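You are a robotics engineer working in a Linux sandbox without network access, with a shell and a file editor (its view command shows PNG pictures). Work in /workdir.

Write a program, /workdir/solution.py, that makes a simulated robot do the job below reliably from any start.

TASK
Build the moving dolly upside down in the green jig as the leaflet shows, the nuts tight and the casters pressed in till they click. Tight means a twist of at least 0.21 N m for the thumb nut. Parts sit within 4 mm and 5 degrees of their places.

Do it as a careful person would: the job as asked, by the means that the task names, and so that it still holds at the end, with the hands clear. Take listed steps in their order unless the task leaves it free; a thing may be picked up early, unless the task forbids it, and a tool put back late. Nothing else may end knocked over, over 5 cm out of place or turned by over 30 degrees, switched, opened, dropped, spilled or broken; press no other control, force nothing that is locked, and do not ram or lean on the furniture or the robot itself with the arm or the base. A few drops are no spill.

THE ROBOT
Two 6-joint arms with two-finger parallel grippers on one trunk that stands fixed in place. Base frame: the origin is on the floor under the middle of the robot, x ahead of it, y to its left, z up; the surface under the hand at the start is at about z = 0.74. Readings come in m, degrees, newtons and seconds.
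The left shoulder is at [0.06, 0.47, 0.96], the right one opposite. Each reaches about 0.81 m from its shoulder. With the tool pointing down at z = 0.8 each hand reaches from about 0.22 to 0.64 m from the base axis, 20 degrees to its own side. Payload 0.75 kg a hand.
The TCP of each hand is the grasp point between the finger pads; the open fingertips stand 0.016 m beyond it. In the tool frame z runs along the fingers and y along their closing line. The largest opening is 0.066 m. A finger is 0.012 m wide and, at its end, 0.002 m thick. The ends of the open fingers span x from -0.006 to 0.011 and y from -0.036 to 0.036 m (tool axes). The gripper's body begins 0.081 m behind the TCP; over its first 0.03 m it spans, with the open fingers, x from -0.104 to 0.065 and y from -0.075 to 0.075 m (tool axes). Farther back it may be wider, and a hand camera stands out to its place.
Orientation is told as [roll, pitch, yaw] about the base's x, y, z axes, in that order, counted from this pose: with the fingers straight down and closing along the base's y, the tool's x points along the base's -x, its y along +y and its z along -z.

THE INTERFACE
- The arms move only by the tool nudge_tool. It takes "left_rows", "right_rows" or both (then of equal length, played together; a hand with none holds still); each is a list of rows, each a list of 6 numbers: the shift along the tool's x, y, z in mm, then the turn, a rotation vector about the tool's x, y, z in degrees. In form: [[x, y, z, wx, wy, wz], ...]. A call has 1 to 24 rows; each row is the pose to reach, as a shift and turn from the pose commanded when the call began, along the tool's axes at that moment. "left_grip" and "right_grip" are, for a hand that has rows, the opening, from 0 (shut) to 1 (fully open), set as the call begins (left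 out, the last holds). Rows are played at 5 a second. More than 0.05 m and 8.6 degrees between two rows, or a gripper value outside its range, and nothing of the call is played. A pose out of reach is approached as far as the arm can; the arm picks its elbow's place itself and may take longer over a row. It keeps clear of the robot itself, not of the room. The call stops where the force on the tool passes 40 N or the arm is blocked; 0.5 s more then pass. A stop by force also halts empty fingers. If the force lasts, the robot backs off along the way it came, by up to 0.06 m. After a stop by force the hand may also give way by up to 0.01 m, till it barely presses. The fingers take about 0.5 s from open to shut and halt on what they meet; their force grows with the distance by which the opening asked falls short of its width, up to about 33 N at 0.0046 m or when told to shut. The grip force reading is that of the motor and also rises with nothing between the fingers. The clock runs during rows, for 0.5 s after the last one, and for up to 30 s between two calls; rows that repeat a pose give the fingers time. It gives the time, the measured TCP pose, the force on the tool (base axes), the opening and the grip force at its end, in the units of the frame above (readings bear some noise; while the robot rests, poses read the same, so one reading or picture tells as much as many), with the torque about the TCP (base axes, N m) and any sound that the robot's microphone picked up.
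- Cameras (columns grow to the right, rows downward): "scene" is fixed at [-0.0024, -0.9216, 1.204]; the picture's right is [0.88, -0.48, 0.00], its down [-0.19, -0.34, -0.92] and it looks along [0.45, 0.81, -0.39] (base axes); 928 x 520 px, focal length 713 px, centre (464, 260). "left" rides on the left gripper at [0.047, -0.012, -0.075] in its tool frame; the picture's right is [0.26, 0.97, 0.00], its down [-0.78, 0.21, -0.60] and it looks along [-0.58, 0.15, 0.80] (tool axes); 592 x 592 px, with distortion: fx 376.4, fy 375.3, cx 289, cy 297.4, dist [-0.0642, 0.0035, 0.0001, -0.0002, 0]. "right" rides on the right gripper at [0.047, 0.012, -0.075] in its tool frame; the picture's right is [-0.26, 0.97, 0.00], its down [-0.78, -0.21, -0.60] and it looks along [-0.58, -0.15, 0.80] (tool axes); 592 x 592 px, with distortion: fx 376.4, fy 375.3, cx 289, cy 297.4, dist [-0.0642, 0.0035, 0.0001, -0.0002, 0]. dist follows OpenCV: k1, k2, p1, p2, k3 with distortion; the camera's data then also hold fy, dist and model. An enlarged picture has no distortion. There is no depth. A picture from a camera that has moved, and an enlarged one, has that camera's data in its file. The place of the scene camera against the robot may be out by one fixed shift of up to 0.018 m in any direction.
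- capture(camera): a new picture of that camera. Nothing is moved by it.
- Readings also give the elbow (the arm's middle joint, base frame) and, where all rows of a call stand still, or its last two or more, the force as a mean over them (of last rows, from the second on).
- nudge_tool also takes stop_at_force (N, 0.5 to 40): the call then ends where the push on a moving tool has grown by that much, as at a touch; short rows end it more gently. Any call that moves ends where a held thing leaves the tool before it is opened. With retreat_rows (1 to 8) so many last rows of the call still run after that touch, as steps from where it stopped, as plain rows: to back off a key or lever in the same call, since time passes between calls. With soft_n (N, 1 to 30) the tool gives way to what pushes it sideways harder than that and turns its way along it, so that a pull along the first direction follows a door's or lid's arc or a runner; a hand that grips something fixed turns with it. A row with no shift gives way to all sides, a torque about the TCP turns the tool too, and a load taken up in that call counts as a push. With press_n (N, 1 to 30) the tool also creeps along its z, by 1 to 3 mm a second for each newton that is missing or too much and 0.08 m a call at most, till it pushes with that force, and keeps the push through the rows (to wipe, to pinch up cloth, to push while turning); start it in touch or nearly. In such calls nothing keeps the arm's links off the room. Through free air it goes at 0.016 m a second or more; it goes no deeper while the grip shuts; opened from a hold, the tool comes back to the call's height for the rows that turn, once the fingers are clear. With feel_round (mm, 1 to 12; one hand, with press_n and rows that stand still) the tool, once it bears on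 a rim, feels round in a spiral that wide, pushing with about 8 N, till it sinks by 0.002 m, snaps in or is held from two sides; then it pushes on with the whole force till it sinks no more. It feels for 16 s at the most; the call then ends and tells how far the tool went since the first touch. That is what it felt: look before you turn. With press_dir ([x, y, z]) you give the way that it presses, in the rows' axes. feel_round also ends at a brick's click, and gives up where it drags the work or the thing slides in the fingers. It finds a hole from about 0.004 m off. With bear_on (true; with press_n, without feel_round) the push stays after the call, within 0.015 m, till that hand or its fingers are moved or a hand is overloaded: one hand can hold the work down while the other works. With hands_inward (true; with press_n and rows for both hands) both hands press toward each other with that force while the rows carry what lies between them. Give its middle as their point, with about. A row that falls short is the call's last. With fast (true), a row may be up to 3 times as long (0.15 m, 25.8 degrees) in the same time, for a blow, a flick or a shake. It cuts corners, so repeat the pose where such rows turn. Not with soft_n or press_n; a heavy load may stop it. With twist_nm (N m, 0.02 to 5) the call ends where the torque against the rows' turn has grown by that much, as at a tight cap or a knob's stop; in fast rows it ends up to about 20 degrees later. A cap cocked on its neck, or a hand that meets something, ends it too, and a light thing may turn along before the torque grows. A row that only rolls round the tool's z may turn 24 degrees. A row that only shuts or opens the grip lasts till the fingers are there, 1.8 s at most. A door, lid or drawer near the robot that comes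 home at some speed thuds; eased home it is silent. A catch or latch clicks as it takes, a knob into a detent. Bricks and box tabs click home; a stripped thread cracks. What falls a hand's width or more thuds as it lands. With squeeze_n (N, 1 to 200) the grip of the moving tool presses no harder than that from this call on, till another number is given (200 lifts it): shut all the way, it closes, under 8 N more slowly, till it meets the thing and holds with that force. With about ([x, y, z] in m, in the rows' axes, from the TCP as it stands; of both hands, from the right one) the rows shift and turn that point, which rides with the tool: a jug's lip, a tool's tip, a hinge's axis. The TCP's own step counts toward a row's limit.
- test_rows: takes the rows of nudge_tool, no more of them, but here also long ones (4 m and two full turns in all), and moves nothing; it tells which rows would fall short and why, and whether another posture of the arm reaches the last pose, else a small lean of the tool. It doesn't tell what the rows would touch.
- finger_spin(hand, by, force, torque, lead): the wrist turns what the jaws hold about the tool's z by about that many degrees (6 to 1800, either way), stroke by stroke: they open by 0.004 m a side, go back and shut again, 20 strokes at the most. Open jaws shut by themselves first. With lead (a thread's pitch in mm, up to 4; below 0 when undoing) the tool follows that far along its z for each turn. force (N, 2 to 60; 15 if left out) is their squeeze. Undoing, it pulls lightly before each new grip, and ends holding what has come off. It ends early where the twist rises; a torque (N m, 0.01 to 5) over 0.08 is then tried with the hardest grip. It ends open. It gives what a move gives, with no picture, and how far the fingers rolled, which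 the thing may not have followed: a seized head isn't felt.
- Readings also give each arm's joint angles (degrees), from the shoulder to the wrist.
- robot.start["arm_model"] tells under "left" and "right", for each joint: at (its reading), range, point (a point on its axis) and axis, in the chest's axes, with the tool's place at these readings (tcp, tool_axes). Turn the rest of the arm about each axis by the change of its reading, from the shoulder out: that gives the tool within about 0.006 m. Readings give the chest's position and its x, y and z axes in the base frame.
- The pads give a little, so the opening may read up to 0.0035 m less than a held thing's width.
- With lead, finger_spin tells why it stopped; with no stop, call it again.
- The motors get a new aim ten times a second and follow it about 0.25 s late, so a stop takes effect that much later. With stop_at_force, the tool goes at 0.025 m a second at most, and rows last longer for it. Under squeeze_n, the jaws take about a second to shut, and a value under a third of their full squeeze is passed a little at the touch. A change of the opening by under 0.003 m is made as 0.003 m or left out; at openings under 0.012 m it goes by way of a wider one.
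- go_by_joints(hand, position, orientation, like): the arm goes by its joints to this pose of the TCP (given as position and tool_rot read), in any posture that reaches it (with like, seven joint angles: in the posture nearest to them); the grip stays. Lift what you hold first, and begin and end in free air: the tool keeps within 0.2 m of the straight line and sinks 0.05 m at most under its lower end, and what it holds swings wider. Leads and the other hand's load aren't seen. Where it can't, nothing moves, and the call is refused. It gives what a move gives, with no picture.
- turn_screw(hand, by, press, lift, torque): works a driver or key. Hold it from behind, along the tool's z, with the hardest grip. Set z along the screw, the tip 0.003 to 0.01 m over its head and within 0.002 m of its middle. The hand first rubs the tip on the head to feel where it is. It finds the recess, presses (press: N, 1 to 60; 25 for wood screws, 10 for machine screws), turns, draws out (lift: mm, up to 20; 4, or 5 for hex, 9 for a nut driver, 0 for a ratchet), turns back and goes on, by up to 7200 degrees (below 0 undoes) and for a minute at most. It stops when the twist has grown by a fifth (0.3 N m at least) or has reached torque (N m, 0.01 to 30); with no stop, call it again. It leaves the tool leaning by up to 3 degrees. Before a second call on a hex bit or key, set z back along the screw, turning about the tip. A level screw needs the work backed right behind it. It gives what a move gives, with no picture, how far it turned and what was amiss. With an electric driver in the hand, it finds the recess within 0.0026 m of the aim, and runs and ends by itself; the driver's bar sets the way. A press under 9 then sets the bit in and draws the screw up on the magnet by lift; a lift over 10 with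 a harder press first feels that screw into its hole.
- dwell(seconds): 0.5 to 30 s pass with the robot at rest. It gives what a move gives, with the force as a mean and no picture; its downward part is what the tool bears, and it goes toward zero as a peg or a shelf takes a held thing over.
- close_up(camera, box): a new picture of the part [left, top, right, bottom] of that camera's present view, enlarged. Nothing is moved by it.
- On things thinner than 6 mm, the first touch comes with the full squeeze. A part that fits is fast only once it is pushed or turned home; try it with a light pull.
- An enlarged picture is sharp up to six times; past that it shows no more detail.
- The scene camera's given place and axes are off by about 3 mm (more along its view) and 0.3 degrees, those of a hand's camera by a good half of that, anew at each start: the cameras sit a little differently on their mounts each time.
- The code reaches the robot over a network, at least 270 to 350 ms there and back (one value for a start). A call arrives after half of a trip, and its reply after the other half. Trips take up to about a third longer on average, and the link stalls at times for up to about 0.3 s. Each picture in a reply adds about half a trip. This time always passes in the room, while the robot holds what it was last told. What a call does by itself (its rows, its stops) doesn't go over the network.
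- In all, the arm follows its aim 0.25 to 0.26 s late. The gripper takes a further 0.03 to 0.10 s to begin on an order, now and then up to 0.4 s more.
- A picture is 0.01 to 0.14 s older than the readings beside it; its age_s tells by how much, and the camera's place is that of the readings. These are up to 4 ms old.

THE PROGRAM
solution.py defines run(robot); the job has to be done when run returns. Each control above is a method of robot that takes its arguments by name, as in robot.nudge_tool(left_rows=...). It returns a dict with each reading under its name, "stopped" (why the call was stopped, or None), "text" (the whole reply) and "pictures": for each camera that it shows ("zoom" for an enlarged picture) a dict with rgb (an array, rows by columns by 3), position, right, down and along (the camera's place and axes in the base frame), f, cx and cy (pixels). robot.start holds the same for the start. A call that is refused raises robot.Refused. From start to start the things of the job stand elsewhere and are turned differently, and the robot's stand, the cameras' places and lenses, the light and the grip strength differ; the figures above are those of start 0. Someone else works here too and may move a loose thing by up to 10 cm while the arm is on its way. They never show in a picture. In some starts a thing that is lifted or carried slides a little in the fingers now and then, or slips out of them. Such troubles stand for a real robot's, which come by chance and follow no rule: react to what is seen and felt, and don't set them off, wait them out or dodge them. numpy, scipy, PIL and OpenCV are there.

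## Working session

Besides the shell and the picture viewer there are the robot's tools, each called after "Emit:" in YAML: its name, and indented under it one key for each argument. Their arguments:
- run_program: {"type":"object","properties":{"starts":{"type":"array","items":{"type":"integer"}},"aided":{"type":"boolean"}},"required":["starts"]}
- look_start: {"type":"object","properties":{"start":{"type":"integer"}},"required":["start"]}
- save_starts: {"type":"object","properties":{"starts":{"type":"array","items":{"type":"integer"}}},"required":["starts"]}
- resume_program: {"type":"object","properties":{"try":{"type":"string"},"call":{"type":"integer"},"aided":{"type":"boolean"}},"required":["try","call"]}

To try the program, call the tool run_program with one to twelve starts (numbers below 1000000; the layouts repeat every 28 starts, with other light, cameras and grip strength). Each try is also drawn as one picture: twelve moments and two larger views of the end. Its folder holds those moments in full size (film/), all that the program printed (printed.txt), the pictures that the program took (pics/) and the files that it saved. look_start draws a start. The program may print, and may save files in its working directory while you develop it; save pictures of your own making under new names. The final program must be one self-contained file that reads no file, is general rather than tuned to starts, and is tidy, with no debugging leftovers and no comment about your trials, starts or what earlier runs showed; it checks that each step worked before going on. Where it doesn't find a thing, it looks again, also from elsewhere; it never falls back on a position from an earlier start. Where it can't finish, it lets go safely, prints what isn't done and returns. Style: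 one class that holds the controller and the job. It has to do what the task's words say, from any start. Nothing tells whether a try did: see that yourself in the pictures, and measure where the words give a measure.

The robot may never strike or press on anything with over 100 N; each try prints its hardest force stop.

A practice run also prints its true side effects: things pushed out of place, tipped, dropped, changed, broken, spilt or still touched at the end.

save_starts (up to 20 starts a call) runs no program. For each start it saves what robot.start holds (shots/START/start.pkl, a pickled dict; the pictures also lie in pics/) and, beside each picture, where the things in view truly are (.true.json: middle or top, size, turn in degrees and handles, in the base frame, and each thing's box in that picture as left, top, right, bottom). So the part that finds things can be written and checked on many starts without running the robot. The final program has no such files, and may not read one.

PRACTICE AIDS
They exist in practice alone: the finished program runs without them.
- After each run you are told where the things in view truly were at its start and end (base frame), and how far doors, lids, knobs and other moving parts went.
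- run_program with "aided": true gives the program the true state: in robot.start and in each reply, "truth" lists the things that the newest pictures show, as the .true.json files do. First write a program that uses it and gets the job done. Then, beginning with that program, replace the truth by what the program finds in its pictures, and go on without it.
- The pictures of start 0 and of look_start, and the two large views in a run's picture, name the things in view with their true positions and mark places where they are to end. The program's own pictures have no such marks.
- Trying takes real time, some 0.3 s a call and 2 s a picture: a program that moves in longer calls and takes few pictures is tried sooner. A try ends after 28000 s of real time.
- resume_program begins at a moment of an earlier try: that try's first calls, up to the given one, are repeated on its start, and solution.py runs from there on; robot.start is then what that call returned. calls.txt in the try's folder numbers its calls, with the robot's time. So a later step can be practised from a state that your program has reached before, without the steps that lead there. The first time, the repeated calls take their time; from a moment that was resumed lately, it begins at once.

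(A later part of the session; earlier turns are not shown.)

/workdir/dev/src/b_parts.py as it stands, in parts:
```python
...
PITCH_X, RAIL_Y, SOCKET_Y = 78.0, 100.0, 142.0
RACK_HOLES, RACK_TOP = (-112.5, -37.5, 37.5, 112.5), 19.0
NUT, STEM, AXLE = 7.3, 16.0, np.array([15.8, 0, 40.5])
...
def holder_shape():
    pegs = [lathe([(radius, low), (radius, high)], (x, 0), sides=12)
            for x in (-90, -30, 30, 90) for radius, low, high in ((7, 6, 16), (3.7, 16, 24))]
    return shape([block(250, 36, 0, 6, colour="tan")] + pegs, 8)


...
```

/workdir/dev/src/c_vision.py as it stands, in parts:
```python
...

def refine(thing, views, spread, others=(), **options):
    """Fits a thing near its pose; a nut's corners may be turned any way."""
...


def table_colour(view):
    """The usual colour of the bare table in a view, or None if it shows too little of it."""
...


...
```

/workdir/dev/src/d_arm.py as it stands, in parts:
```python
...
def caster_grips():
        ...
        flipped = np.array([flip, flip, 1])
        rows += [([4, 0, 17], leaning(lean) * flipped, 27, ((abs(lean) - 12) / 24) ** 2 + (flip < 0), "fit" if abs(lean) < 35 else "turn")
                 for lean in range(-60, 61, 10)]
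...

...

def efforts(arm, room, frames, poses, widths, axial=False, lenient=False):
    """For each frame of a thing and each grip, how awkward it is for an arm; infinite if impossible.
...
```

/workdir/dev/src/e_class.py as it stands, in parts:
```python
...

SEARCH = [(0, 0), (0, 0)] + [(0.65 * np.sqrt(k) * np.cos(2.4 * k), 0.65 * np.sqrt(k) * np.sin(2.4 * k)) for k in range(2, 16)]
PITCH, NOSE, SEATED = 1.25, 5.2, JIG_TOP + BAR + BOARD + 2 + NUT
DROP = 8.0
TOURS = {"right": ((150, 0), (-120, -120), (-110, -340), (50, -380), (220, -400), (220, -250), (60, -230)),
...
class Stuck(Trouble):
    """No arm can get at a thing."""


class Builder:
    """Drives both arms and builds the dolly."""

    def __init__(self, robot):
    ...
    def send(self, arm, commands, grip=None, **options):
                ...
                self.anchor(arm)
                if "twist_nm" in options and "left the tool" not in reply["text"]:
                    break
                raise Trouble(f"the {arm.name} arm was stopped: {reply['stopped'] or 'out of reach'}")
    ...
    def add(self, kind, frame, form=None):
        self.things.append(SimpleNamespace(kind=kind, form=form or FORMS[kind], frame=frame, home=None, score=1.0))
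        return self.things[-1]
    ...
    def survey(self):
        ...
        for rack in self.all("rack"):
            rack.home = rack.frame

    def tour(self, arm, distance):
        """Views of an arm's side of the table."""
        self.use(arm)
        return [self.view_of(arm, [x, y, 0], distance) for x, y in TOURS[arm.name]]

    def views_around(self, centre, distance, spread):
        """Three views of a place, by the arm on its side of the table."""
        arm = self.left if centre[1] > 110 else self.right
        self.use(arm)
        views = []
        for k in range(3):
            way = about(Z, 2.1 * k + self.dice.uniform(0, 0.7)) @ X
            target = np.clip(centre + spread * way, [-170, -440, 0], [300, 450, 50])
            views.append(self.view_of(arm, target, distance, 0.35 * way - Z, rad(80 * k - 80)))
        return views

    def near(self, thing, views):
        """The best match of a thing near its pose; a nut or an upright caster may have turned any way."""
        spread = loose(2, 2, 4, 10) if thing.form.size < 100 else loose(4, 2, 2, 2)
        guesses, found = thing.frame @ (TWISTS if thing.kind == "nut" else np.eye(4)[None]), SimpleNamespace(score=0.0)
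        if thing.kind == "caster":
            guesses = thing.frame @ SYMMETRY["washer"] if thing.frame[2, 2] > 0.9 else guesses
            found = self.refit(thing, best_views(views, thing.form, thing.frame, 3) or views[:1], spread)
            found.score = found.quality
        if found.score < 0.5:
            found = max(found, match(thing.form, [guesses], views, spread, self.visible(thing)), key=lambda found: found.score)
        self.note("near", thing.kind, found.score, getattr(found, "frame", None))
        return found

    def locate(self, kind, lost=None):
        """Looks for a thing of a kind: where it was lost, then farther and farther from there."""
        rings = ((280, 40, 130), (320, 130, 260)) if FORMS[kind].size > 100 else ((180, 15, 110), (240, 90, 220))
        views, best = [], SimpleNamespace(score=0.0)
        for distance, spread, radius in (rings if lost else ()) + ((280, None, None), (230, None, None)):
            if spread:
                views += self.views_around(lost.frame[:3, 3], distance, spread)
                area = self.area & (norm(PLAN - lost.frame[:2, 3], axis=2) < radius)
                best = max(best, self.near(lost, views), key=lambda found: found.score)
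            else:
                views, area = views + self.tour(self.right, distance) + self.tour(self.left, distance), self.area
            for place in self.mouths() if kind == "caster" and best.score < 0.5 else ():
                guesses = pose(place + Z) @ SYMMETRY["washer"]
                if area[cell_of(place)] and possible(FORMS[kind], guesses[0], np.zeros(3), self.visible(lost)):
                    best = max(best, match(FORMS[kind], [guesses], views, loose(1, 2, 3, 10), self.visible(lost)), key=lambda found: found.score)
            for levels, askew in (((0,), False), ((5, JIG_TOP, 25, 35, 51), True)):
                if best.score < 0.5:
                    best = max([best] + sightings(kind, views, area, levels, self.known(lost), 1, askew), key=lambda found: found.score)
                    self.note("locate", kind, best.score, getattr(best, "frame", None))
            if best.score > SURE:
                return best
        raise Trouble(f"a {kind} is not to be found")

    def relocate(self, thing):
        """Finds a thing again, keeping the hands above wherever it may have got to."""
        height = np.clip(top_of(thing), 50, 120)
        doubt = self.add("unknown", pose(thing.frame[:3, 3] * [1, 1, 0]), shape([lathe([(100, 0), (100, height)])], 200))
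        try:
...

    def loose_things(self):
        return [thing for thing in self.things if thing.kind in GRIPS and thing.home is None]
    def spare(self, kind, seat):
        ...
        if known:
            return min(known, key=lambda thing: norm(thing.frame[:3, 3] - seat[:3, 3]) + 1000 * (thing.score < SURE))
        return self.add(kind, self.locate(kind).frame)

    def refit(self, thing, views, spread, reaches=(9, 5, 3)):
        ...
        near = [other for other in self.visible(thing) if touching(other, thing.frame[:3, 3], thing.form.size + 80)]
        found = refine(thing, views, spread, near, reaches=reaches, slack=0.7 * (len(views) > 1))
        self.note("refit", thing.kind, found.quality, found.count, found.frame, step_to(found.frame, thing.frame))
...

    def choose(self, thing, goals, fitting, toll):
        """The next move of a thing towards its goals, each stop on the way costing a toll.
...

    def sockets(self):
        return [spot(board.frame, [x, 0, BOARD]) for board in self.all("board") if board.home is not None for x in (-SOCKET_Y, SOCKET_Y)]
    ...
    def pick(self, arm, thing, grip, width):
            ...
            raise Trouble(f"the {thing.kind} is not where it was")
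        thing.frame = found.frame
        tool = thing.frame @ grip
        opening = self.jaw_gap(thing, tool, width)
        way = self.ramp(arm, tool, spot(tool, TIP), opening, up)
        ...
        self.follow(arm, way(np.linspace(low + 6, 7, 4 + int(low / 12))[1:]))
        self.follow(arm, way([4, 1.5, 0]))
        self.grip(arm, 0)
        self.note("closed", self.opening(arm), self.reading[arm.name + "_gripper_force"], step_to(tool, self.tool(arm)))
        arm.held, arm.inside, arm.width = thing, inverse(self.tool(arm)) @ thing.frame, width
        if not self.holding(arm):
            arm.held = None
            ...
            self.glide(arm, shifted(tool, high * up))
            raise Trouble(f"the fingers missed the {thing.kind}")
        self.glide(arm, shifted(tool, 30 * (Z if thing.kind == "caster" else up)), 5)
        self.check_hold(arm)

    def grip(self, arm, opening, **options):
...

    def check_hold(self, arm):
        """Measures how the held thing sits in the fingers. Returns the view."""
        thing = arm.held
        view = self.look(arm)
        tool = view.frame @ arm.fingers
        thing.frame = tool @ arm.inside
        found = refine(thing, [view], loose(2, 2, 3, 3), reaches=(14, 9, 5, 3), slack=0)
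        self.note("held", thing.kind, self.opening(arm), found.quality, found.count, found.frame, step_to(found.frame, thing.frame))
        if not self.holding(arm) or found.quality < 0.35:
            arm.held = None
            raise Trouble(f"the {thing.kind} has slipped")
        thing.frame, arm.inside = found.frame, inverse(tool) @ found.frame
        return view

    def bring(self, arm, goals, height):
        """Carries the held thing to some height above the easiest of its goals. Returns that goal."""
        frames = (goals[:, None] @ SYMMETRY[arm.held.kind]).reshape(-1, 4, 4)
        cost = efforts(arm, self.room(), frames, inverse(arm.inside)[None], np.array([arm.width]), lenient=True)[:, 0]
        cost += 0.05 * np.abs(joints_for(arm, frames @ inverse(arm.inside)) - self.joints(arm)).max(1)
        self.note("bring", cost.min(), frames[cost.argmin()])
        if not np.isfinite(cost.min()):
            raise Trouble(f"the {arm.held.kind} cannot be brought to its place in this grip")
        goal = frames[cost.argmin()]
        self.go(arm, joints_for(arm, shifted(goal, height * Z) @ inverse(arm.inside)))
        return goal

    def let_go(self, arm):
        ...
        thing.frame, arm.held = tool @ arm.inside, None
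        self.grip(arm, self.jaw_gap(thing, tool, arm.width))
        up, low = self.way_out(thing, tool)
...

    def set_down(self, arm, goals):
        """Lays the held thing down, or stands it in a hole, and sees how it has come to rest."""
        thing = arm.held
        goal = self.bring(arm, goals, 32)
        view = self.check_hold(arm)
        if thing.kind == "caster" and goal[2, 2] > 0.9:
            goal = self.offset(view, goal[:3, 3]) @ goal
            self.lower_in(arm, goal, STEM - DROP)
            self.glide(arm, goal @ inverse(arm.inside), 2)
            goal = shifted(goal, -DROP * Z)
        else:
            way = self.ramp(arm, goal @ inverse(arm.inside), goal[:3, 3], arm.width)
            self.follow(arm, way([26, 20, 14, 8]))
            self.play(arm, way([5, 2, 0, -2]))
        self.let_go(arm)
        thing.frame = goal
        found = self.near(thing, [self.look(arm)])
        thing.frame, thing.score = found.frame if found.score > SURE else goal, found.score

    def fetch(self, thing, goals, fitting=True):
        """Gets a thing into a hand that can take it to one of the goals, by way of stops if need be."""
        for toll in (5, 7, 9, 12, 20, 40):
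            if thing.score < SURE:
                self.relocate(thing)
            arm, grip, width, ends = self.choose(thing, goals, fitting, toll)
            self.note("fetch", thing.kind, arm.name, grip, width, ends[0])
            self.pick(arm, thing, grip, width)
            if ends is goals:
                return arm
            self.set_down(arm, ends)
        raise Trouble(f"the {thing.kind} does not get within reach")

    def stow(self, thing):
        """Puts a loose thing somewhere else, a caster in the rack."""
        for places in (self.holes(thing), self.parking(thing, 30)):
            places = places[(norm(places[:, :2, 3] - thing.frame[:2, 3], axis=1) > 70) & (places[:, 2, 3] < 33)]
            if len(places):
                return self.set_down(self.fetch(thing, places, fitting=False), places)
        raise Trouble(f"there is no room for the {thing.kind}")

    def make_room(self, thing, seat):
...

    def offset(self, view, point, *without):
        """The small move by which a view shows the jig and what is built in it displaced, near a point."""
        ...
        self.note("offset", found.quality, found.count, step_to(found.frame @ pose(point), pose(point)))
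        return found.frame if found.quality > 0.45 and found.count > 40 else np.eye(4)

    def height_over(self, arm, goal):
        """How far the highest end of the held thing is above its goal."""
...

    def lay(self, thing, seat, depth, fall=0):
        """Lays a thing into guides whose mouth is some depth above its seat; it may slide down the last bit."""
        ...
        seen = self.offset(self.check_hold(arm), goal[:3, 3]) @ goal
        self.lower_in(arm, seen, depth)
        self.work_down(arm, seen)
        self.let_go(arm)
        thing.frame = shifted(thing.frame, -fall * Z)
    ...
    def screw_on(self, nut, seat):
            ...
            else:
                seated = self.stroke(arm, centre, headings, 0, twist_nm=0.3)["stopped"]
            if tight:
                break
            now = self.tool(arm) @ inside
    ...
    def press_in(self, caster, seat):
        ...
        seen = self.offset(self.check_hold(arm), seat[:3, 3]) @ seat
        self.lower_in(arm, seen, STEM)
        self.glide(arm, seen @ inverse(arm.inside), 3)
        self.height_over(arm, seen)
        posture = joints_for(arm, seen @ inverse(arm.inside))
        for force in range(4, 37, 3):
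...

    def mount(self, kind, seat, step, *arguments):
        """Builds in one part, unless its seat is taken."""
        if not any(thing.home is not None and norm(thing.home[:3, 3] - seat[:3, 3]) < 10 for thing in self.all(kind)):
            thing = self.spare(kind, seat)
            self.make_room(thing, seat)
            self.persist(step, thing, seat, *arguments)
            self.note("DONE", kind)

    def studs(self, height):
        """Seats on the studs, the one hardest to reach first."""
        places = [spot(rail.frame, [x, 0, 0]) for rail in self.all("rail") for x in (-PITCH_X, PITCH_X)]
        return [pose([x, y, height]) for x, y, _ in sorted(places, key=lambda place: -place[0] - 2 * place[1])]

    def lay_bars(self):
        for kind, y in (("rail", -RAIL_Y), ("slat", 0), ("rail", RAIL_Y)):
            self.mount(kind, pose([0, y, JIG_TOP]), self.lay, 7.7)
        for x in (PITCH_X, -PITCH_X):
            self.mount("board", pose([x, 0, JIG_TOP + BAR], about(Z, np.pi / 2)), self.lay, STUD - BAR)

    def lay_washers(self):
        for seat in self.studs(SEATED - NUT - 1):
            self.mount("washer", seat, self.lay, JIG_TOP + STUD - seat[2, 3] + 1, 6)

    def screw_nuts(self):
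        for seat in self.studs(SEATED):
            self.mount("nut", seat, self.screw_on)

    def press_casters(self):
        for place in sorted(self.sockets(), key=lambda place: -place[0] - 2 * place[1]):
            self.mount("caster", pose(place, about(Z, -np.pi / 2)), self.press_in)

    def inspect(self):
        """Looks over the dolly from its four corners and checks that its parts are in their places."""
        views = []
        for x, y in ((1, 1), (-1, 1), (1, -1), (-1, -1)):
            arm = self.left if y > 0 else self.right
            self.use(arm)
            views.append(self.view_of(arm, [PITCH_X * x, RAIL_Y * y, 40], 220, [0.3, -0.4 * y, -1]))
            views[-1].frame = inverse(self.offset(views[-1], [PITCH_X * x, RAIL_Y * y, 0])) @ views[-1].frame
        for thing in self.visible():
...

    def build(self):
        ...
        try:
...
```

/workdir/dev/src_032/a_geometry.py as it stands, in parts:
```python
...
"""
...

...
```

```bash
cd /workdir/dev; cat > /tmp/e4.py <<'EOF'
from ed import Ed
e=Ed('d_arm.py')
e.rep('((abs(lean) - 12) / 24) ** 2 + (flip < 0)','(lean / 30) ** 2 + 2 * (lean == 0) + (flip < 0)')
e.rep('''def efforts(arm,''','''def slips(form):
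    """Ways in which a shape may have swung or slid between the pads, in the tool frame."""
    pad, angles = TIP - 4 * Z, np.array([6] if form.size > 100 else [8, 16, 30, 45, 60])
    return np.r_[pose(pad, about(Y, rad(np.r_[angles, -angles]))) @ pose(-pad), pose([7 * X, -7 * X, 6 * Z, -6 * Z])]


def efforts(arm,''')
e.s+='''
# ---------------------------------------------------------------- finding guides by touch

class Search:
    """A cloud of guesses (x, y, yaw) at where some guides truly are, in the frame of where they were seen."""

    def __init__(self, kind, dice):
        self.kind = kind
        self.feet = np.outer([-1, 1], 100 * X) if FORMS[kind].size > 100 else np.zeros((1, 3))
        spread = {"rail": (1.6, 0.8, 0.3), "slat": (1.6, 0.8, 0.3), "board": (1.1, 1.1, 0.3), "caster": (1.2, 1.1, 0)}.get(kind, (0.8, 0.8, 0))
        cloud = dice.standard_normal((600, 3)) * np.exp(0.4 * dice.standard_normal((600, 1))) * spread
        self.cloud = np.r_[cloud, -cloud] * [1, 1, rad(1)]
        self.weights = np.ones(len(self.cloud))

    def places(self, shifts):
        return self.feet[:, :2] * 0 + shifts[..., None, :2] + shifts[..., None, 2:] * self.feet[:, [1, 0]]

    def chances(self, places):
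        """For each guess and each foot set down at these places, the chance that it goes in."""
        miss = places[..., None, :, :] - self.places(self.cloud)
        if self.kind in ("rail", "slat"):
            miss[..., 0] = np.maximum(miss[..., 0] * np.sign(self.feet[:, 0]), 0)
        return 0.5 + 0.5 * np.tanh((1.4 - norm(miss, axis=-1)) / 0.5)

    def aim(self):
        """The shift that most likely gets all feet in."""
        shifts = np.r_[np.zeros((1, 3)), self.cloud[:400] * [1, 1, 0.6]]
        return shifts[(self.chances(self.places(shifts)).prod(-1) @ self.weights).argmax()]

    def failed(self, feet):
        """Learns from a try that ended with the feet at these places."""
        chances = self.chances(feet[:, :2] - self.feet[:, :2])
        high, low = feet[:, 2].argmax(), feet[:, 2].argmin()
        if feet[high, 2] > feet[low, 2] + 2:
            self.weights *= (1.05 - chances[:, high]) * (0.3 + chances[:, low])
        else:
            self.weights *= (1.05 - chances.prod(1)) * (1.5 - chances).prod(1)
        self.weights /= self.weights.max()


'''
e.rep('return self.feet[:, :2] * 0 + shifts[..., None, :2]','return shifts[..., None, :2]')
e.save()

e=Ed('c_vision.py')
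e.between('def refine(','def table_colour','''def refine(form, frame, views, spread, others=(), **options):
    """Fits a shape near a pose; a nut's corners may be turned any way."""
    starts = frame @ TWISTS if form is FORMS["nut"] else [frame]
    return max((fit(form, start, views, spread, others, **options) for start in starts), key=lambda found: found.quality)


''')
e.save()

e=Ed('e_class.py')
e.rep('''
SEARCH = [(0, 0), (0, 0)] + [(0.65 * np.sqrt(k) * np.cos(2.4 * k), 0.65 * np.sqrt(k) * np.sin(2.4 * k)) for k in range(2, 16)]
''','')
e.rep('''    """No arm can get at a thing."""
''','''    """No arm can get at a thing."""


class Lost(Trouble):
    """A thing is nowhere to be seen."""
''')
e.rep('''                if "twist_nm" in options and "left the tool" not in reply["text"]:
''','''                if "twist_nm" in options:
''')
e.rep('home=None, score=1.0))','home=None, score=1.0, setbacks=0))')
e.rep('''            rack.home = rack.frame
''','''            rack.home = rack.frame
        self.complete()

    def complete(self):
        """Looks again for the parts that are missing or doubtful, but for washers, which others may hide."""
        for kind in [kind for kind in GRIPS if kind != "washer"]:
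            for thing in self.all(kind):
                if thing.score < SURE:
                    try:
                        self.relocate(thing)
                    except Lost:
                        self.forget(thing)
            with suppress(Lost):
                while len(self.all(kind)) < COUNTS[kind]:
                    self.add(kind, self.locate(kind).frame)
''')
e.between('    def near(self','    def loose_things','''    def near(self, thing, views):
        """The best match of a thing near its pose; a nut or an upright caster may have turned any way."""
        spread = loose(2, 2, 4, 10) if thing.form.size < 100 else loose(4, 2, 2, 2)
        guesses, found = thing.frame @ (TWISTS if thing.kind == "nut" else np.eye(4)[None]), SimpleNamespace(score=0.0)
        if thing.kind == "caster":
            guesses = thing.frame @ SYMMETRY["washer"] if thing.frame[2, 2] > 0.9 else guesses
            found = self.refit(thing, best_views(views, thing.form, thing.frame, 3) or views[:1], spread)
            found.score = found.quality * plausible(thing.form, found.frame, self.known(thing))
        if found.score < 0.5:
            found = max(found, match(thing.form, [guesses], views, spread, self.known(thing)), key=lambda found: found.score)
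        self.note("near", thing.kind, found.score, getattr(found, "frame", None))
        return found

    def perches(self, kind):
        """Groups of poses in which a kind may stand in a hole or hang on a peg or stud."""
        if kind == "caster":
            return [pose(place + Z) @ SYMMETRY["washer"] for place in self.mouths()]
        places = [spot(rail.frame, [x, 0, z]) for rail in self.all("rail") for x in (-PITCH_X, PITCH_X)
                  for z in {"washer": (BAR + BOARD + 1, STUD - 3), "nut": (STUD - 4, STUD + 3)}.get(kind, ())]
        places += [spot(holder.frame, [x, 0, 17]) for holder in self.all("holder") for x in PEGS if kind == "washer"]
        return [pose(place, slants((25,))) if kind == "washer" else pose(place) @ TWISTS for place in places]

    def recheck(self, lost, views):
        """Sees whether the loose things round a lost one are still in their places."""
        for other in self.loose_things():
            if other is not lost and self.gap_between(lost, other) < 50 and best_views(views, other.form, other.frame, 1):
                found = self.near(other, views)
                other.frame, other.score = found.frame if found.score > SURE else other.frame, found.score

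    def locate(self, kind, lost=None):
        """Looks for a thing of a kind: where it was lost, then farther and farther from there."""
        rings = ((280, 40, 130), (320, 130, 260)) if FORMS[kind].size > 100 else ((180, 15, 110), (240, 90, 220))
        views, best = [], SimpleNamespace(score=0.0)
        for distance, spread, radius in (rings if lost else ()) + ((280, None, None), (230, None, None)):
            if spread:
                views += self.views_around(lost.frame[:3, 3], distance, spread)
                area = self.area & (norm(PLAN - lost.frame[:2, 3], axis=2) < radius)
                best = max(best, self.near(lost, views), key=lambda found: found.score)
            else:
                views, area = views + self.tour(self.right, distance) + self.tour(self.left, distance), self.area
            if len(views) == 3:
                self.recheck(lost, views)
            for guesses in self.perches(kind):
                if best.score < 0.5 and area[cell_of(guesses[0, :3, 3])] and plausible(FORMS[kind], guesses[0], self.known(lost)):
                    best = max(best, match(FORMS[kind], [guesses], views, loose(1.5, 2, 6, 10), self.known(lost)), key=lambda found: found.score)
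            for levels, askew in (((0,), False), ((5, JIG_TOP, 25, 35, 51), True)):
                if best.score < 0.5:
                    best = max([best] + sightings(kind, views, area, levels, self.known(lost), 1, askew), key=lambda found: found.score)
                    self.note("locate", kind, best.score, getattr(best, "frame", None))
            if best.score > SURE:
                return best
        raise Lost(f"a {kind} is not to be found")

    def relocate(self, thing):
        """Finds a thing again, keeping the hands above wherever it may have got to."""
        height, thing.score = np.clip(top_of(thing), 50, 120), 0.0
        doubt = self.add("unknown", pose(thing.frame[:3, 3] * [1, 1, 0]), shape([lathe([(100, 0), (100, height)])], 200))
        try:
            found = self.locate(thing.kind, thing)
            thing.frame, thing.score = found.frame, found.score
        finally:
            self.forget(doubt)

    @staticmethod
    def gap_between(thing, other):
        return min(-depth_in(a, carry(b.frame, b.form.hull)).max() for a, b in ((thing, other), (other, thing)))

''')
e.rep('''            return min(known, key=lambda thing: norm(thing.frame[:3, 3] - seat[:3, 3]) + 1000 * (thing.score < SURE))
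''','''            return min(known, key=lambda thing: (thing.setbacks, thing.score < SURE, norm(thing.frame[:3, 3] - seat[:3, 3])))
''')
e.rep('found = refine(thing, views, spread, near, reaches','found = refine(thing.form, thing.frame, views, spread, near, reaches')
e.between('    def choose(self','    def sockets(self','''    def choose(self, thing, goals, fitting, toll, lenient=False, without=()):
        """The next move of a thing towards its goals, each stop on the way costing a toll.

        Returns the arm, the tool's pose on the thing, the grip's width and where the move may end; or None.
        """
        grips, turns, room = GRIPS[thing.kind], SYMMETRY[thing.kind], self.room(thing, *without)
        count, own = len(grips.costs), np.tile(grips.costs, 2)

        def table(frames, options=np.arange(2 * count), lenient=False):
            turned, columns = (frames[:, None] @ turns).reshape(-1, 4, 4), []
            for k, arm in enumerate(self.arms):
                mine = options[options // count == k] % count
                columns.append(efforts(arm, room, turned, grips.poses[mine], grips.widths[mine], thing.kind == "caster", lenient))
                columns[-1][np.ix_(np.abs(turned[:, 2, 1]) < 0.9, grips.purposes[mine] == "shift")] = np.inf
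            return np.hstack(columns).reshape(len(frames), len(turns), -1)

        first = table(thing.frame[None], lenient=lenient)[0] + own
        last = 2 * table(goals).min((0, 1)) + own + np.where(fitting & np.tile(grips.purposes != "fit", 2), np.inf, 0)
        rest = last.copy()
        if np.isfinite(first.min()) and (first + last).min() > toll + 2:
            few = np.union1d(*(np.argsort(cost)[:None if thing.kind == "caster" else 60] for cost in (first.min(0), last)))
            stops = np.r_[self.holes(thing), self.parking(thing, 120000 // len(few) // len(turns))]
            between = table(stops, few).min(1) + 1.5 * (stops[:, 2, 3:] > 33) if len(stops) else np.full((1, len(few)), np.inf)
            for _ in range(3):
                via = between + toll + (between + own[few] + rest[few]).min(1, keepdims=True)
                rest[few] = np.minimum(last[few], via.min(0))
        self.note("plans", (first + last).min(), (first + rest).min(), lenient, len(without))
        if not np.isfinite((first + rest).min()):
            return None
        way, option = np.unravel_index((first + rest).argmin(), first.shape)
        if rest[option] < last[option]:
            goals = stops[via[:, np.searchsorted(few, option)] < rest[option] + 0.5]
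        return self.arms[option // count], turns[way] @ grips.poses[option % count], grips.widths[option % count], goals

    def parking(self, thing, count, rests=None):
        """Some poses in which a thing can be laid down for a while, well inside the table's edges."""
        room, frames = self.room(thing), []
        inner = cv2.erode(np.uint8(self.table), np.ones((13 if thing.form.size > 100 else 25,) * 2, np.uint8)) > 0
        rests = rests_of(thing.kind) if rests is None else rests
        for _ in range(5000):
            frame = shifted(rests[self.dice.integers(len(rests))], self.dice.uniform([-160, -420, 0], [180, 400, 0]))
            if len(frames) < count and inner[cell_of(carry(frame, thing.form.corners))].all():
                level = resting_height(room, thing.form, frame)
                if level is not None and (level < 1 or level > 30):
                    frames.append(shifted(frame, level * Z))
        return np.array(frames).reshape(-1, 4, 4)

''')
e.rep('''        self.follow(arm, way([4, 1.5, 0]))
        self.grip(arm, 0)
''','''        self.follow(arm, way([4, 1.5, 0]))
        if thing.kind == "washer" and spot(grip, TIP)[2] > -1:
            self.play(arm, way([-1.5, -3]))
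        self.grip(arm, 0)
''')
e.rep('''            raise Trouble(f"the fingers missed the {thing.kind}")
''','''            raise Trouble(f"the fingers missed the {thing.kind}")
        for other in self.loose_things():
            other.score *= other is thing or self.gap_between(thing, other) > 2
''')
e.between('    def check_hold(self','    def bring(self','''    def check_hold(self, arm):
        """Measures how the held thing sits in the fingers, where it may have swung or slid. Returns the view."""
        thing, view = arm.held, self.look(arm)
        tool = view.frame @ arm.fingers
        thing.frame = tool @ arm.inside
        if self.opening(arm) < 2:
            arm.held = None
            raise Trouble(f"the {thing.kind} has slipped out")

        def fitted(slip):
            return refine(thing.form, tool @ slip @ arm.inside, [view], loose(2, 2, 3, 3), reaches=(14, 9, 5, 3), slack=0)

        fits = [fitted(np.eye(4))]
        fits += map(fitted, slips(thing.form) if fits[0].quality < 0.64 else ())
        found = max(fits, key=lambda found: found.quality - 0.06 * norm(found.frame[:3, 2] - thing.frame[:3, 2]) + 0.01 * (found is fits[0]))
        self.note("held", thing.kind, self.opening(arm), found.quality, found.count, found.frame, step_to(found.frame, thing.frame))
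        thing.score = found.quality * self.holding(arm)
        if found.quality > 0.35:
            thing.frame, arm.inside = found.frame, inverse(tool) @ found.frame
        return view

    def awkwardness(self, arm, frames):
        """How hard it is for an arm to have the thing it holds at each of some poses."""
        return efforts(arm, self.room(), frames, inverse(arm.inside)[None], np.array([arm.width]), lenient=True)[:, 0]

''')
e.rep('''        cost = efforts(arm, self.room(), frames, inverse(arm.inside)[None], np.array([arm.width]), lenient=True)[:, 0]
        cost += 0.05 * np.abs(joints_for(arm, frames @ inverse(arm.inside)) - self.joints(arm)).max(1)
''','''        cost = self.awkwardness(arm, frames) + 0.05 * np.abs(joints_for(arm, frames @ inverse(arm.inside)) - self.joints(arm)).max(1)
''')
e.rep('self.grip(arm, self.jaw_gap(thing, tool, arm.width))','self.grip(arm, self.jaw_gap(thing, tool, max(arm.width, self.opening(arm))))')
e.between('    def set_down(self','    def offset(self','''    def set_down(self, arm, goals):
        """Lays the held thing down, or stands it in a hole, and sees how it has come to rest."""
        thing = arm.held
        goal = self.bring(arm, goals, 32)
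        view = self.check_hold(arm)
        if thing.kind == "caster" and any(norm(goal[:3, 3] - mouth - DROP * Z) < 1 for mouth in self.mouths()):
            goal = self.lower_in(arm, self.offset(view, goal[:3, 3]) @ goal, STEM - DROP)
            self.glide(arm, goal @ inverse(arm.inside), 2)
            goal = shifted(goal, -DROP * Z)
        else:
            way = self.ramp(arm, goal @ inverse(arm.inside), goal[:3, 3], arm.width)
            self.follow(arm, way([26, 20, 14, 8]))
            if thing.score > 0.35:
                self.play(arm, way([5, 2, 0, -2]))
        self.let_go(arm)
        thing.frame = goal
        found = self.near(thing, [self.look(arm)])
        if found.score > SURE:
            thing.frame, thing.score = found.frame, found.score
        else:
            self.relocate(thing)

    def fetch(self, thing, goals, fitting=True):
        """Gets a thing into a hand that can take it to one of the goals, by way of stops if need be."""
        for toll in (5, 7, 9, 12, 20, 40, 40):
            if thing.score < SURE:
                self.relocate(thing)
            if fitting and self.make_room(thing, goals[0]):
                continue
            move = self.choose(thing, goals, fitting, toll) or self.choose(thing, goals, fitting, toll, lenient=True)
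            if not move:
                if not (fitting and self.free(thing, goals)):
                    break
                continue
            arm, grip, width, ends = move
            self.note("fetch", thing.kind, arm.name, grip, width, ends[0])
            self.pick(arm, thing, grip, width)
            if ends is goals:
                return arm
            self.set_down(arm, ends)
        raise Stuck(f"no arm can take the {thing.kind} where it has to go")

    def stow(self, thing):
        """Puts a loose thing somewhere else, a caster in the rack."""
        for places in (self.holes(thing), self.parking(thing, 30)):
            places = places[(norm(places[:, :2, 3] - thing.frame[:2, 3], axis=1) > 70) & (places[:, 2, 3] < 33)]
            with suppress(Stuck):
                if len(places):
                    return self.set_down(self.fetch(thing, places, fitting=False), places)
        raise Stuck(f"the {thing.kind} cannot be cleared away")

    def clear_away(self, thing):
        """Stows a thing if that can be done. Returns whether it was."""
        self.note("clear", thing.kind, thing.frame)
        try:
            self.persist(self.stow, thing, patience=4)
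        except Lost:
            self.forget(thing)
        except Stuck:
            thing.setbacks += 1
            return False
        return True

    def make_room(self, thing, seat):
        """Clears away what lies on a thing, at its seat or, for a bar, in the jig. Returns whether there was anything."""
        cleared = False
        for other in self.loose_things():
            if other is not thing and any(touching(other, frame[:3, 3], thing.form.size + 160) for frame in (thing.frame, seat)):
                room = relief([other])
                on_it = clearance(room, carry(thing.frame, thing.form.points) + 3 * Z).min() < 0 and top_of(other) > top_of(thing)
                at_seat = clearance(room, carry(seat, thing.form.points)).min() < 6
                in_jig = thing.form.size > 100 > other.form.size and (np.abs(other.frame[:2, 3]) < JIG.corners[:, :2].max(0)).all()
                if on_it or at_seat or in_jig:
                    cleared |= self.clear_away(other)
        return cleared

    def free(self, thing, goals):
        """Clears away a neighbour that keeps the hands from a thing. Returns whether it did."""
        others = sorted((other for other in self.loose_things() if other is not thing), key=lambda other: self.gap_between(thing, other))
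        others = [other for other in others[:3] if self.gap_between(thing, other) < 90]
        others.sort(key=lambda other: not self.choose(thing, goals, True, 5, True, (other,)))
        return any(map(self.clear_away, others))

''')
e.rep('return found.frame if found.quality > 0.45 and found.count > 40','return found.frame if found.quality > 0.35 and found.count > 40')
e.between('    def height_over(self','    def lay(self','''    def standing(self, arm, goal):
        """Where the held thing's middle or, for a bar, its two ends are, in the frame of its goal."""
        self.check_hold(arm)
        self.note("over", step_to(arm.held.frame, goal))
        if arm.held.score < 0.35:
            raise Trouble(f"the {arm.held.kind} is not seen in the fingers")
        return carry(inverse(goal) @ arm.held.frame, feet_of(arm.held.kind))

    def lower_in(self, arm, goal, depth):
        """Feels for guides whose mouth is some depth above a goal, until the held thing is in. Returns the goal as felt."""
        thing, first = arm.held, arm.inside
        search, drift = Search(thing.kind, self.dice), np.zeros(2)
        entry, limit = shifted(goal, depth * Z), rad(6 if thing.kind == "caster" and arm.width != 27 else 25)
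        for attempt in range(16):
            if thing.score < 0.35 or norm(arm.inside[:3, 2] - first[:3, 2]) > limit or self.awkwardness(arm, entry[None])[0] > 99:
                break
            aim = search.aim()
            aside = np.r_[goal[:2, :2] @ (aim[:2] - drift), 0, 0, 0, aim[2]]
            way = self.ramp(arm, entry @ inverse(arm.inside), entry[:3, 3], arm.width)
            self.follow(arm, way([6, 14, 17, 14, 11] if attempt else [22, 18, 14, 11], aside))
            self.follow(arm, way([9, 7, 5], aside), 0.6)
            for heights in ([3, 1, -1, -2.5, -4], [-5.5, -7]):
                self.play(arm, way(heights, aside))
                feet = self.standing(arm, goal)
                sunk, landed = depth - feet[:, 2].max(), (feet - search.feet).mean(0)[:2]
                self.note("tap", aim * [1, 1, 57.3], landed, sunk, feet[-1, 2] - feet[0, 2])
                if sunk > 2.5 and norm(landed - aim[:2]) < 4 and thing.frame[2, 2] > 0.97:
                    return goal @ pose(np.r_[landed, 0], about(Z, np.ptp(feet[:, 0]) and (feet[-1, 1] - feet[0, 1]) / np.ptp(feet[:, 0])))
                if sunk < 0.3 and heights[-1] > -5:
                    break
            search.failed(feet)
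            drift = np.clip(drift + 0.4 * (landed - aim[:2]), -2, 2)
        raise Trouble(f"the {thing.kind} does not go in")

    def work_down(self, arm, goal, enough):
        """Brings the held thing down its guides to near enough its goal, rocking it where it catches."""
        self.glide(arm, shifted(goal, -1.5 * Z) @ inverse(arm.inside), 4)
        for radius in (2, 3.5, 5, 5, 7, 0):
            height = self.standing(arm, goal)[:, 2].max()
            if height < enough:
                return
            tool, angle = shifted(goal, (height - 1) * Z) @ inverse(arm.inside), np.arange(18) * 0.7 + radius
            path = joints_for(arm, shifted(tool, radius * np.c_[np.cos(angle), np.sin(angle), 0 * angle]))
            self.play(arm, path + pushing(arm, path[0], -2 * Z, tool[:3, 3]))
            self.glide(arm, shifted(goal, max(height - 8, -1.5) * Z) @ inverse(arm.inside), 4)
            if step_to(self.tool(arm) @ arm.inside, goal)[2] < height - 5:
                self.glide(arm, shifted(goal, -1.5 * Z) @ inverse(arm.inside), 4)
        raise Trouble(f"the {arm.held.kind} does not go down")

    def withdraw(self, arm):
        """Gets a hand clear after trouble, with what it holds set down."""
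        thing = arm.held
        if thing and not self.holding(arm):
            self.grip(arm, 0)
        if thing and self.opening(arm) < 2:
            thing.frame, thing.score, arm.held = self.tool(arm) @ arm.inside, 0.0, None
        if arm.held:
            self.glide(arm, shifted(self.tool(arm), max(130 - thing.frame[2, 3], 0).clip(0, 45) * Z), 5)
            self.check_hold(arm)
            as_it_is = pose(np.zeros(3), SYMMETRY["washer"][:, :3, :3] @ thing.frame[:3, :3])
            as_it_is = shifted(as_it_is, -carry(as_it_is[0], thing.form.corners)[:, 2].min() * Z)
            holes = self.holes(thing)
            holes = holes[(norm(holes[:, :2, 3] - thing.frame[:2, 3], axis=1) > 20) & (thing.score > 0.35)]
            anyhow = self.parking(thing, 100, as_it_is)
            for places in (self.parking(thing, 100), holes, anyhow, shifted(anyhow, 15 * Z)):
                if len(places) and self.awkwardness(arm, (places[:, None] @ SYMMETRY[thing.kind]).reshape(-1, 4, 4)).min() < 12:
                    break
            self.set_down(arm, places)
        elif spot(self.tool(arm), TIP)[2] < 130:
            self.grip(arm, min(self.opening(arm) + 10, 66))
            exits = shifted(self.tool(arm), 60 * unit(np.outer([0.2, 1, 3, 9], Z) - self.tool(arm)[:3, 2]))
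            free = np.isfinite(strain(joints_for(arm, exits))) * np.minimum(self.gaps(arm, exits, 66), 8)
            self.glide(arm, exits[free.argmax()])

    def persist(self, step, thing, *arguments, patience=9):
        """Does a step with a thing; after trouble, finds that thing again and starts over."""
        again = False
        while True:
            try:
                if again:
                    for arm in self.arms:
                        self.withdraw(arm)
                    if thing.home is not None:
                        thing.frame = thing.home
                        return None
                    thing.score *= thing.frame.tobytes() in self.just_set
                    if thing.score < SURE:
                        self.relocate(thing)
                return step(thing, *arguments)
            except Trouble as trouble:
                self.note("TROUBLE", trouble)
                again, patience = True, patience - {Lost: 9, Stuck: 5}.get(type(trouble), 1)
                if patience <= 0:
                    raise

''')
e.rep('''                    thing.score *= thing.frame.tobytes() in self.just_set
                    if thing.score < SURE:
                        self.relocate(thing)
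''','''                    self.relocate(thing)
''')
e.rep('''        self.lower_in(arm, seen, depth)
        self.work_down(arm, seen)
''','''        self.work_down(arm, self.lower_in(arm, seen, depth), min(depth / 2.2, 5))
''')
e.rep('''        thing.frame = found.frame
        thing.frame = inverse(self.offset(view, seat[:3, 3])) @ found.frame
''','''        thing.frame = found.frame
        thing.frame = inverse(self.offset(view, seat[:3, 3])) @ found.frame
''')
e.rep('''            else:
                seated = self.stroke(arm, centre, headings, 0, twist_nm=0.3)["stopped"]
''','''            else:
                seated = self.stroke(arm, centre, headings, 0, twist_nm=0.3 if height > SEATED + 2 else 0.18)["stopped"]
''')
e.rep('''        self.lower_in(arm, seen, STEM)
        self.glide(arm, seen @ inverse(arm.inside), 3)
        self.height_over(arm, seen)
''','''        seen = self.lower_in(arm, seen, STEM)
        self.glide(arm, seen @ inverse(arm.inside), 3)
        self.check_hold(arm)
''')
e.between('    def mount(self','    def build(self','''    def mount(self, kind, seat, step, *arguments):
        """Builds in one part; if the nearest is out of reach or sight, it turns to another."""
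        for tries_left in range(3, -1, -1):
            thing = self.spare(kind, seat)
            try:
                self.persist(step, thing, seat, *arguments)
                return self.note("DONE", kind)
            except (Lost, Stuck) as trouble:
                thing.setbacks += 1
                if isinstance(trouble, Lost):
                    self.forget(thing)
                if not tries_left:
                    raise

    def measure(self, *kinds):
        """Looks at the jig from its four corners and notes where the parts of some kinds lie in it."""
        views, parts = [], [thing for thing in self.visible() if thing.kind in GRIPS and thing.home is not None]
        corners = [(1, 1), (-1, 1), (-1, -1), (1, -1)]
        for x, y in corners[::1 if self.left.busy else -1]:
            arm, corner = self.left if y > 0 else self.right, np.array([PITCH_X * x, RAIL_Y * y, 30])
            self.use(arm)
            views.append(self.view_of(arm, corner, 230, [0.15 - 0.15 * x, -0.3 * y, -1]))
            views[-1].frame = inverse(self.offset(views[-1], corner, *parts)) @ views[-1].frame
        for thing in parts:
            if thing.kind in kinds:
                spread = loose(1.5, 0.2, 0.1, 0.7) if thing.form.size > 100 else loose(2, 1.5, 2, 4)
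                found = self.refit(thing, best_views(views, thing.form, thing.frame, 3) or views, spread)
                self.note("measured", thing.kind, found.quality, step_to(found.frame, thing.home))
                if found.quality > SURE and thing.form.size > 100:
                    thing.frame = found.frame
                if found.quality > SURE and norm(step_to(found.frame, thing.home)[:3]) > 4.5:
                    print(f"A {thing.kind} seems to be out of its place.")

    def studs(self, height):
        """Seats on the studs, the one hardest to reach first."""
        places = [spot(board.frame, [x, 0, 0]) for board in self.all("board") for x in (-RAIL_Y, RAIL_Y)]
        studs = np.array([spot(rail.frame, [x, 0, 0]) for rail in self.all("rail") for x in (-PITCH_X, PITCH_X)])
        places = [(place + studs[norm(studs - place, axis=1).argmin()]) / 2 for place in places]
        return [pose([x, y, height]) for x, y, _ in sorted(places, key=lambda place: -place[0] - 2 * place[1])]

    def lay_bars(self):
        for kind, y in (("rail", -RAIL_Y), ("slat", 0), ("rail", RAIL_Y)):
            self.mount(kind, pose([0, y, JIG_TOP]), self.lay, 7.7)
        self.measure("rail", "slat")

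    def lay_boards(self):
        for side in (1, -1):
            ends = sorted((max(carry(rail.frame, np.outer([-1, 1], [PITCH_X, 0, BAR])), key=lambda end: side * end[0])
                           for rail in self.all("rail")), key=lambda end: end[1])
            seat = pose(np.r_[np.mean(ends, 0)[:2], JIG_TOP + BAR], about(Z, np.arctan2(*(ends[1] - ends[0])[1::-1])))
            self.mount("board", seat, self.lay, STUD - BAR)
        self.measure("rail", "slat", "board")

    def lay_washers(self):
        for thing in self.loose_things():
            if thing.kind != "washer" and any(self.gap_between(holder, thing) < 3 < thing.frame[2, 3] - 20 for holder in self.all("holder")):
                self.clear_away(thing)
        for seat in self.studs(SEATED - NUT - 1):
            self.mount("washer", seat, self.lay, JIG_TOP + STUD - seat[2, 3] + 1, 6)

    def screw_nuts(self):
        for seat in self.studs(SEATED):
            self.mount("nut", seat, self.screw_on)
        self.measure("board", "nut")

    def press_casters(self):
        for place in sorted(self.sockets(), key=lambda place: -place[0] - 2 * place[1]):
            self.mount("caster", pose(place, about(Z, -np.pi / 2)), self.press_in)
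        self.measure("board", "nut", "caster")

''')
e.rep('''        corners = [(1, 1), (-1, 1), (-1, -1), (1, -1)]
        for x, y in corners[::1 if self.left.busy else -1]:
''','''        for x, y in ((1, 1), (-1, 1), (-1, -1), (1, -1)):
''')
e.rep('''        steps = {"finding the parts": self.survey, "the rails, the slat and the boards": self.lay_bars,
                 "the washers": self.lay_washers, "the nuts": self.screw_nuts, "the casters": self.press_casters,
                 "the last check": self.inspect}
''','''        steps = {"finding the parts": self.survey, "the rails and the slat": self.lay_bars, "the boards": self.lay_boards,
                 "the washers": self.lay_washers, "the nuts": self.screw_nuts, "the casters": self.press_casters}
''')
e.save()
Ed('a_geometry.py').rep('from types import','from contextlib import suppress\nfrom types import').save()
Ed('b_parts.py').rep('for x in (-90, -30, 30, 90) for','for x in PEGS for').rep('RACK_HOLES, RACK_TOP = (-112.5, -37.5, 37.5, 112.5), 19.0','RACK_HOLES, RACK_TOP, PEGS = (-112.5, -37.5, 37.5, 112.5), 19.0, (-90, -30, 30, 90)').save()
Ed('d_arm.py').rep('''        self.kind = kind
        self.feet = np.outer([-1, 1], 100 * X) if FORMS[kind].size > 100 else np.zeros((1, 3))
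''','''        self.kind, self.feet = kind, feet_of(kind)
''').rep('''class Search:''','''def feet_of(kind):
    return np.outer([-1, 1], 100 * X) if FORMS[kind].size > 100 else np.zeros((1, 3))


class Search:''').save()
EOF
PYTHONPATH=. python3 /tmp/e4.py; python3 -c "import job"; python3 - <<'EOF'
import sys; sys.path.insert(0,'/workdir/dev')
from harness import *
for kind in ('washer','caster','rail','board'):
    s=Search(kind,np.random.default_rng(0)); out=[]; t=time.time()
    for k in range(12):
        a=s.aim(); out.append('(%.1f %.1f %.1f)'%(a[0],a[1],a[2]*57.3)); s.failed(s.feet+np.c_[s.places(a),np.zeros(len(s.feet))])
    print(kind,*out,'%.2f'%((time.time()-t)/12))
EOF
```

```text
washer (0.0 0.0 0.0) (0.5 0.4 0.0) (-1.0 -0.9 -0.0) (-0.8 1.6 0.0) (1.0 -1.4 0.0) (2.1 0.8 -0.0) (-3.1 0.1 -0.0) (1.0 3.2 -0.0) (4.0 -0.1 -0.0) (-0.9 -2.4 0.0) (-2.5 2.4 0.0) (-1.9 -0.5 0.0) 0.02
caster (0.0 0.0 0.0) (-0.8 1.0 0.0) (1.0 -0.8 0.0) (-1.6 -1.4 0.0) (1.7 1.2 0.0) (0.5 -2.1 0.0) (-0.3 2.4 -0.0) (-2.8 0.5 -0.0) (2.5 0.4 -0.0) (-4.7 0.2 -0.0) (6.0 -0.1 -0.0) (2.5 3.8 0.0) 0.02
rail (0.0 0.0 0.0) (-1.7 0.1 -0.0) (1.4 -1.2 -0.1) (-0.2 1.6 -0.1) (-2.8 -1.1 0.4) (2.3 0.8 0.1) (0.6 -2.0 0.2) (3.4 2.8 0.6) (-0.5 -4.1 0.1) (-4.9 3.6 -0.5) (-1.8 -2.4 0.2) (-7.8 0.7 -0.5) 0.07
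board (0.0 0.0 0.0) (-0.6 1.2 -0.1) (0.6 -1.5 -0.0) (1.9 1.1 0.1) (-1.5 -0.9 0.0) (-0.4 2.6 -0.1) (2.1 -0.3 -0.1) (-3.1 0.1 0.2) (0.4 -2.7 0.2) (-5.4 1.0 -0.5) (-2.1 -1.7 0.1) (5.2 -1.8 0.4) 0.06
```

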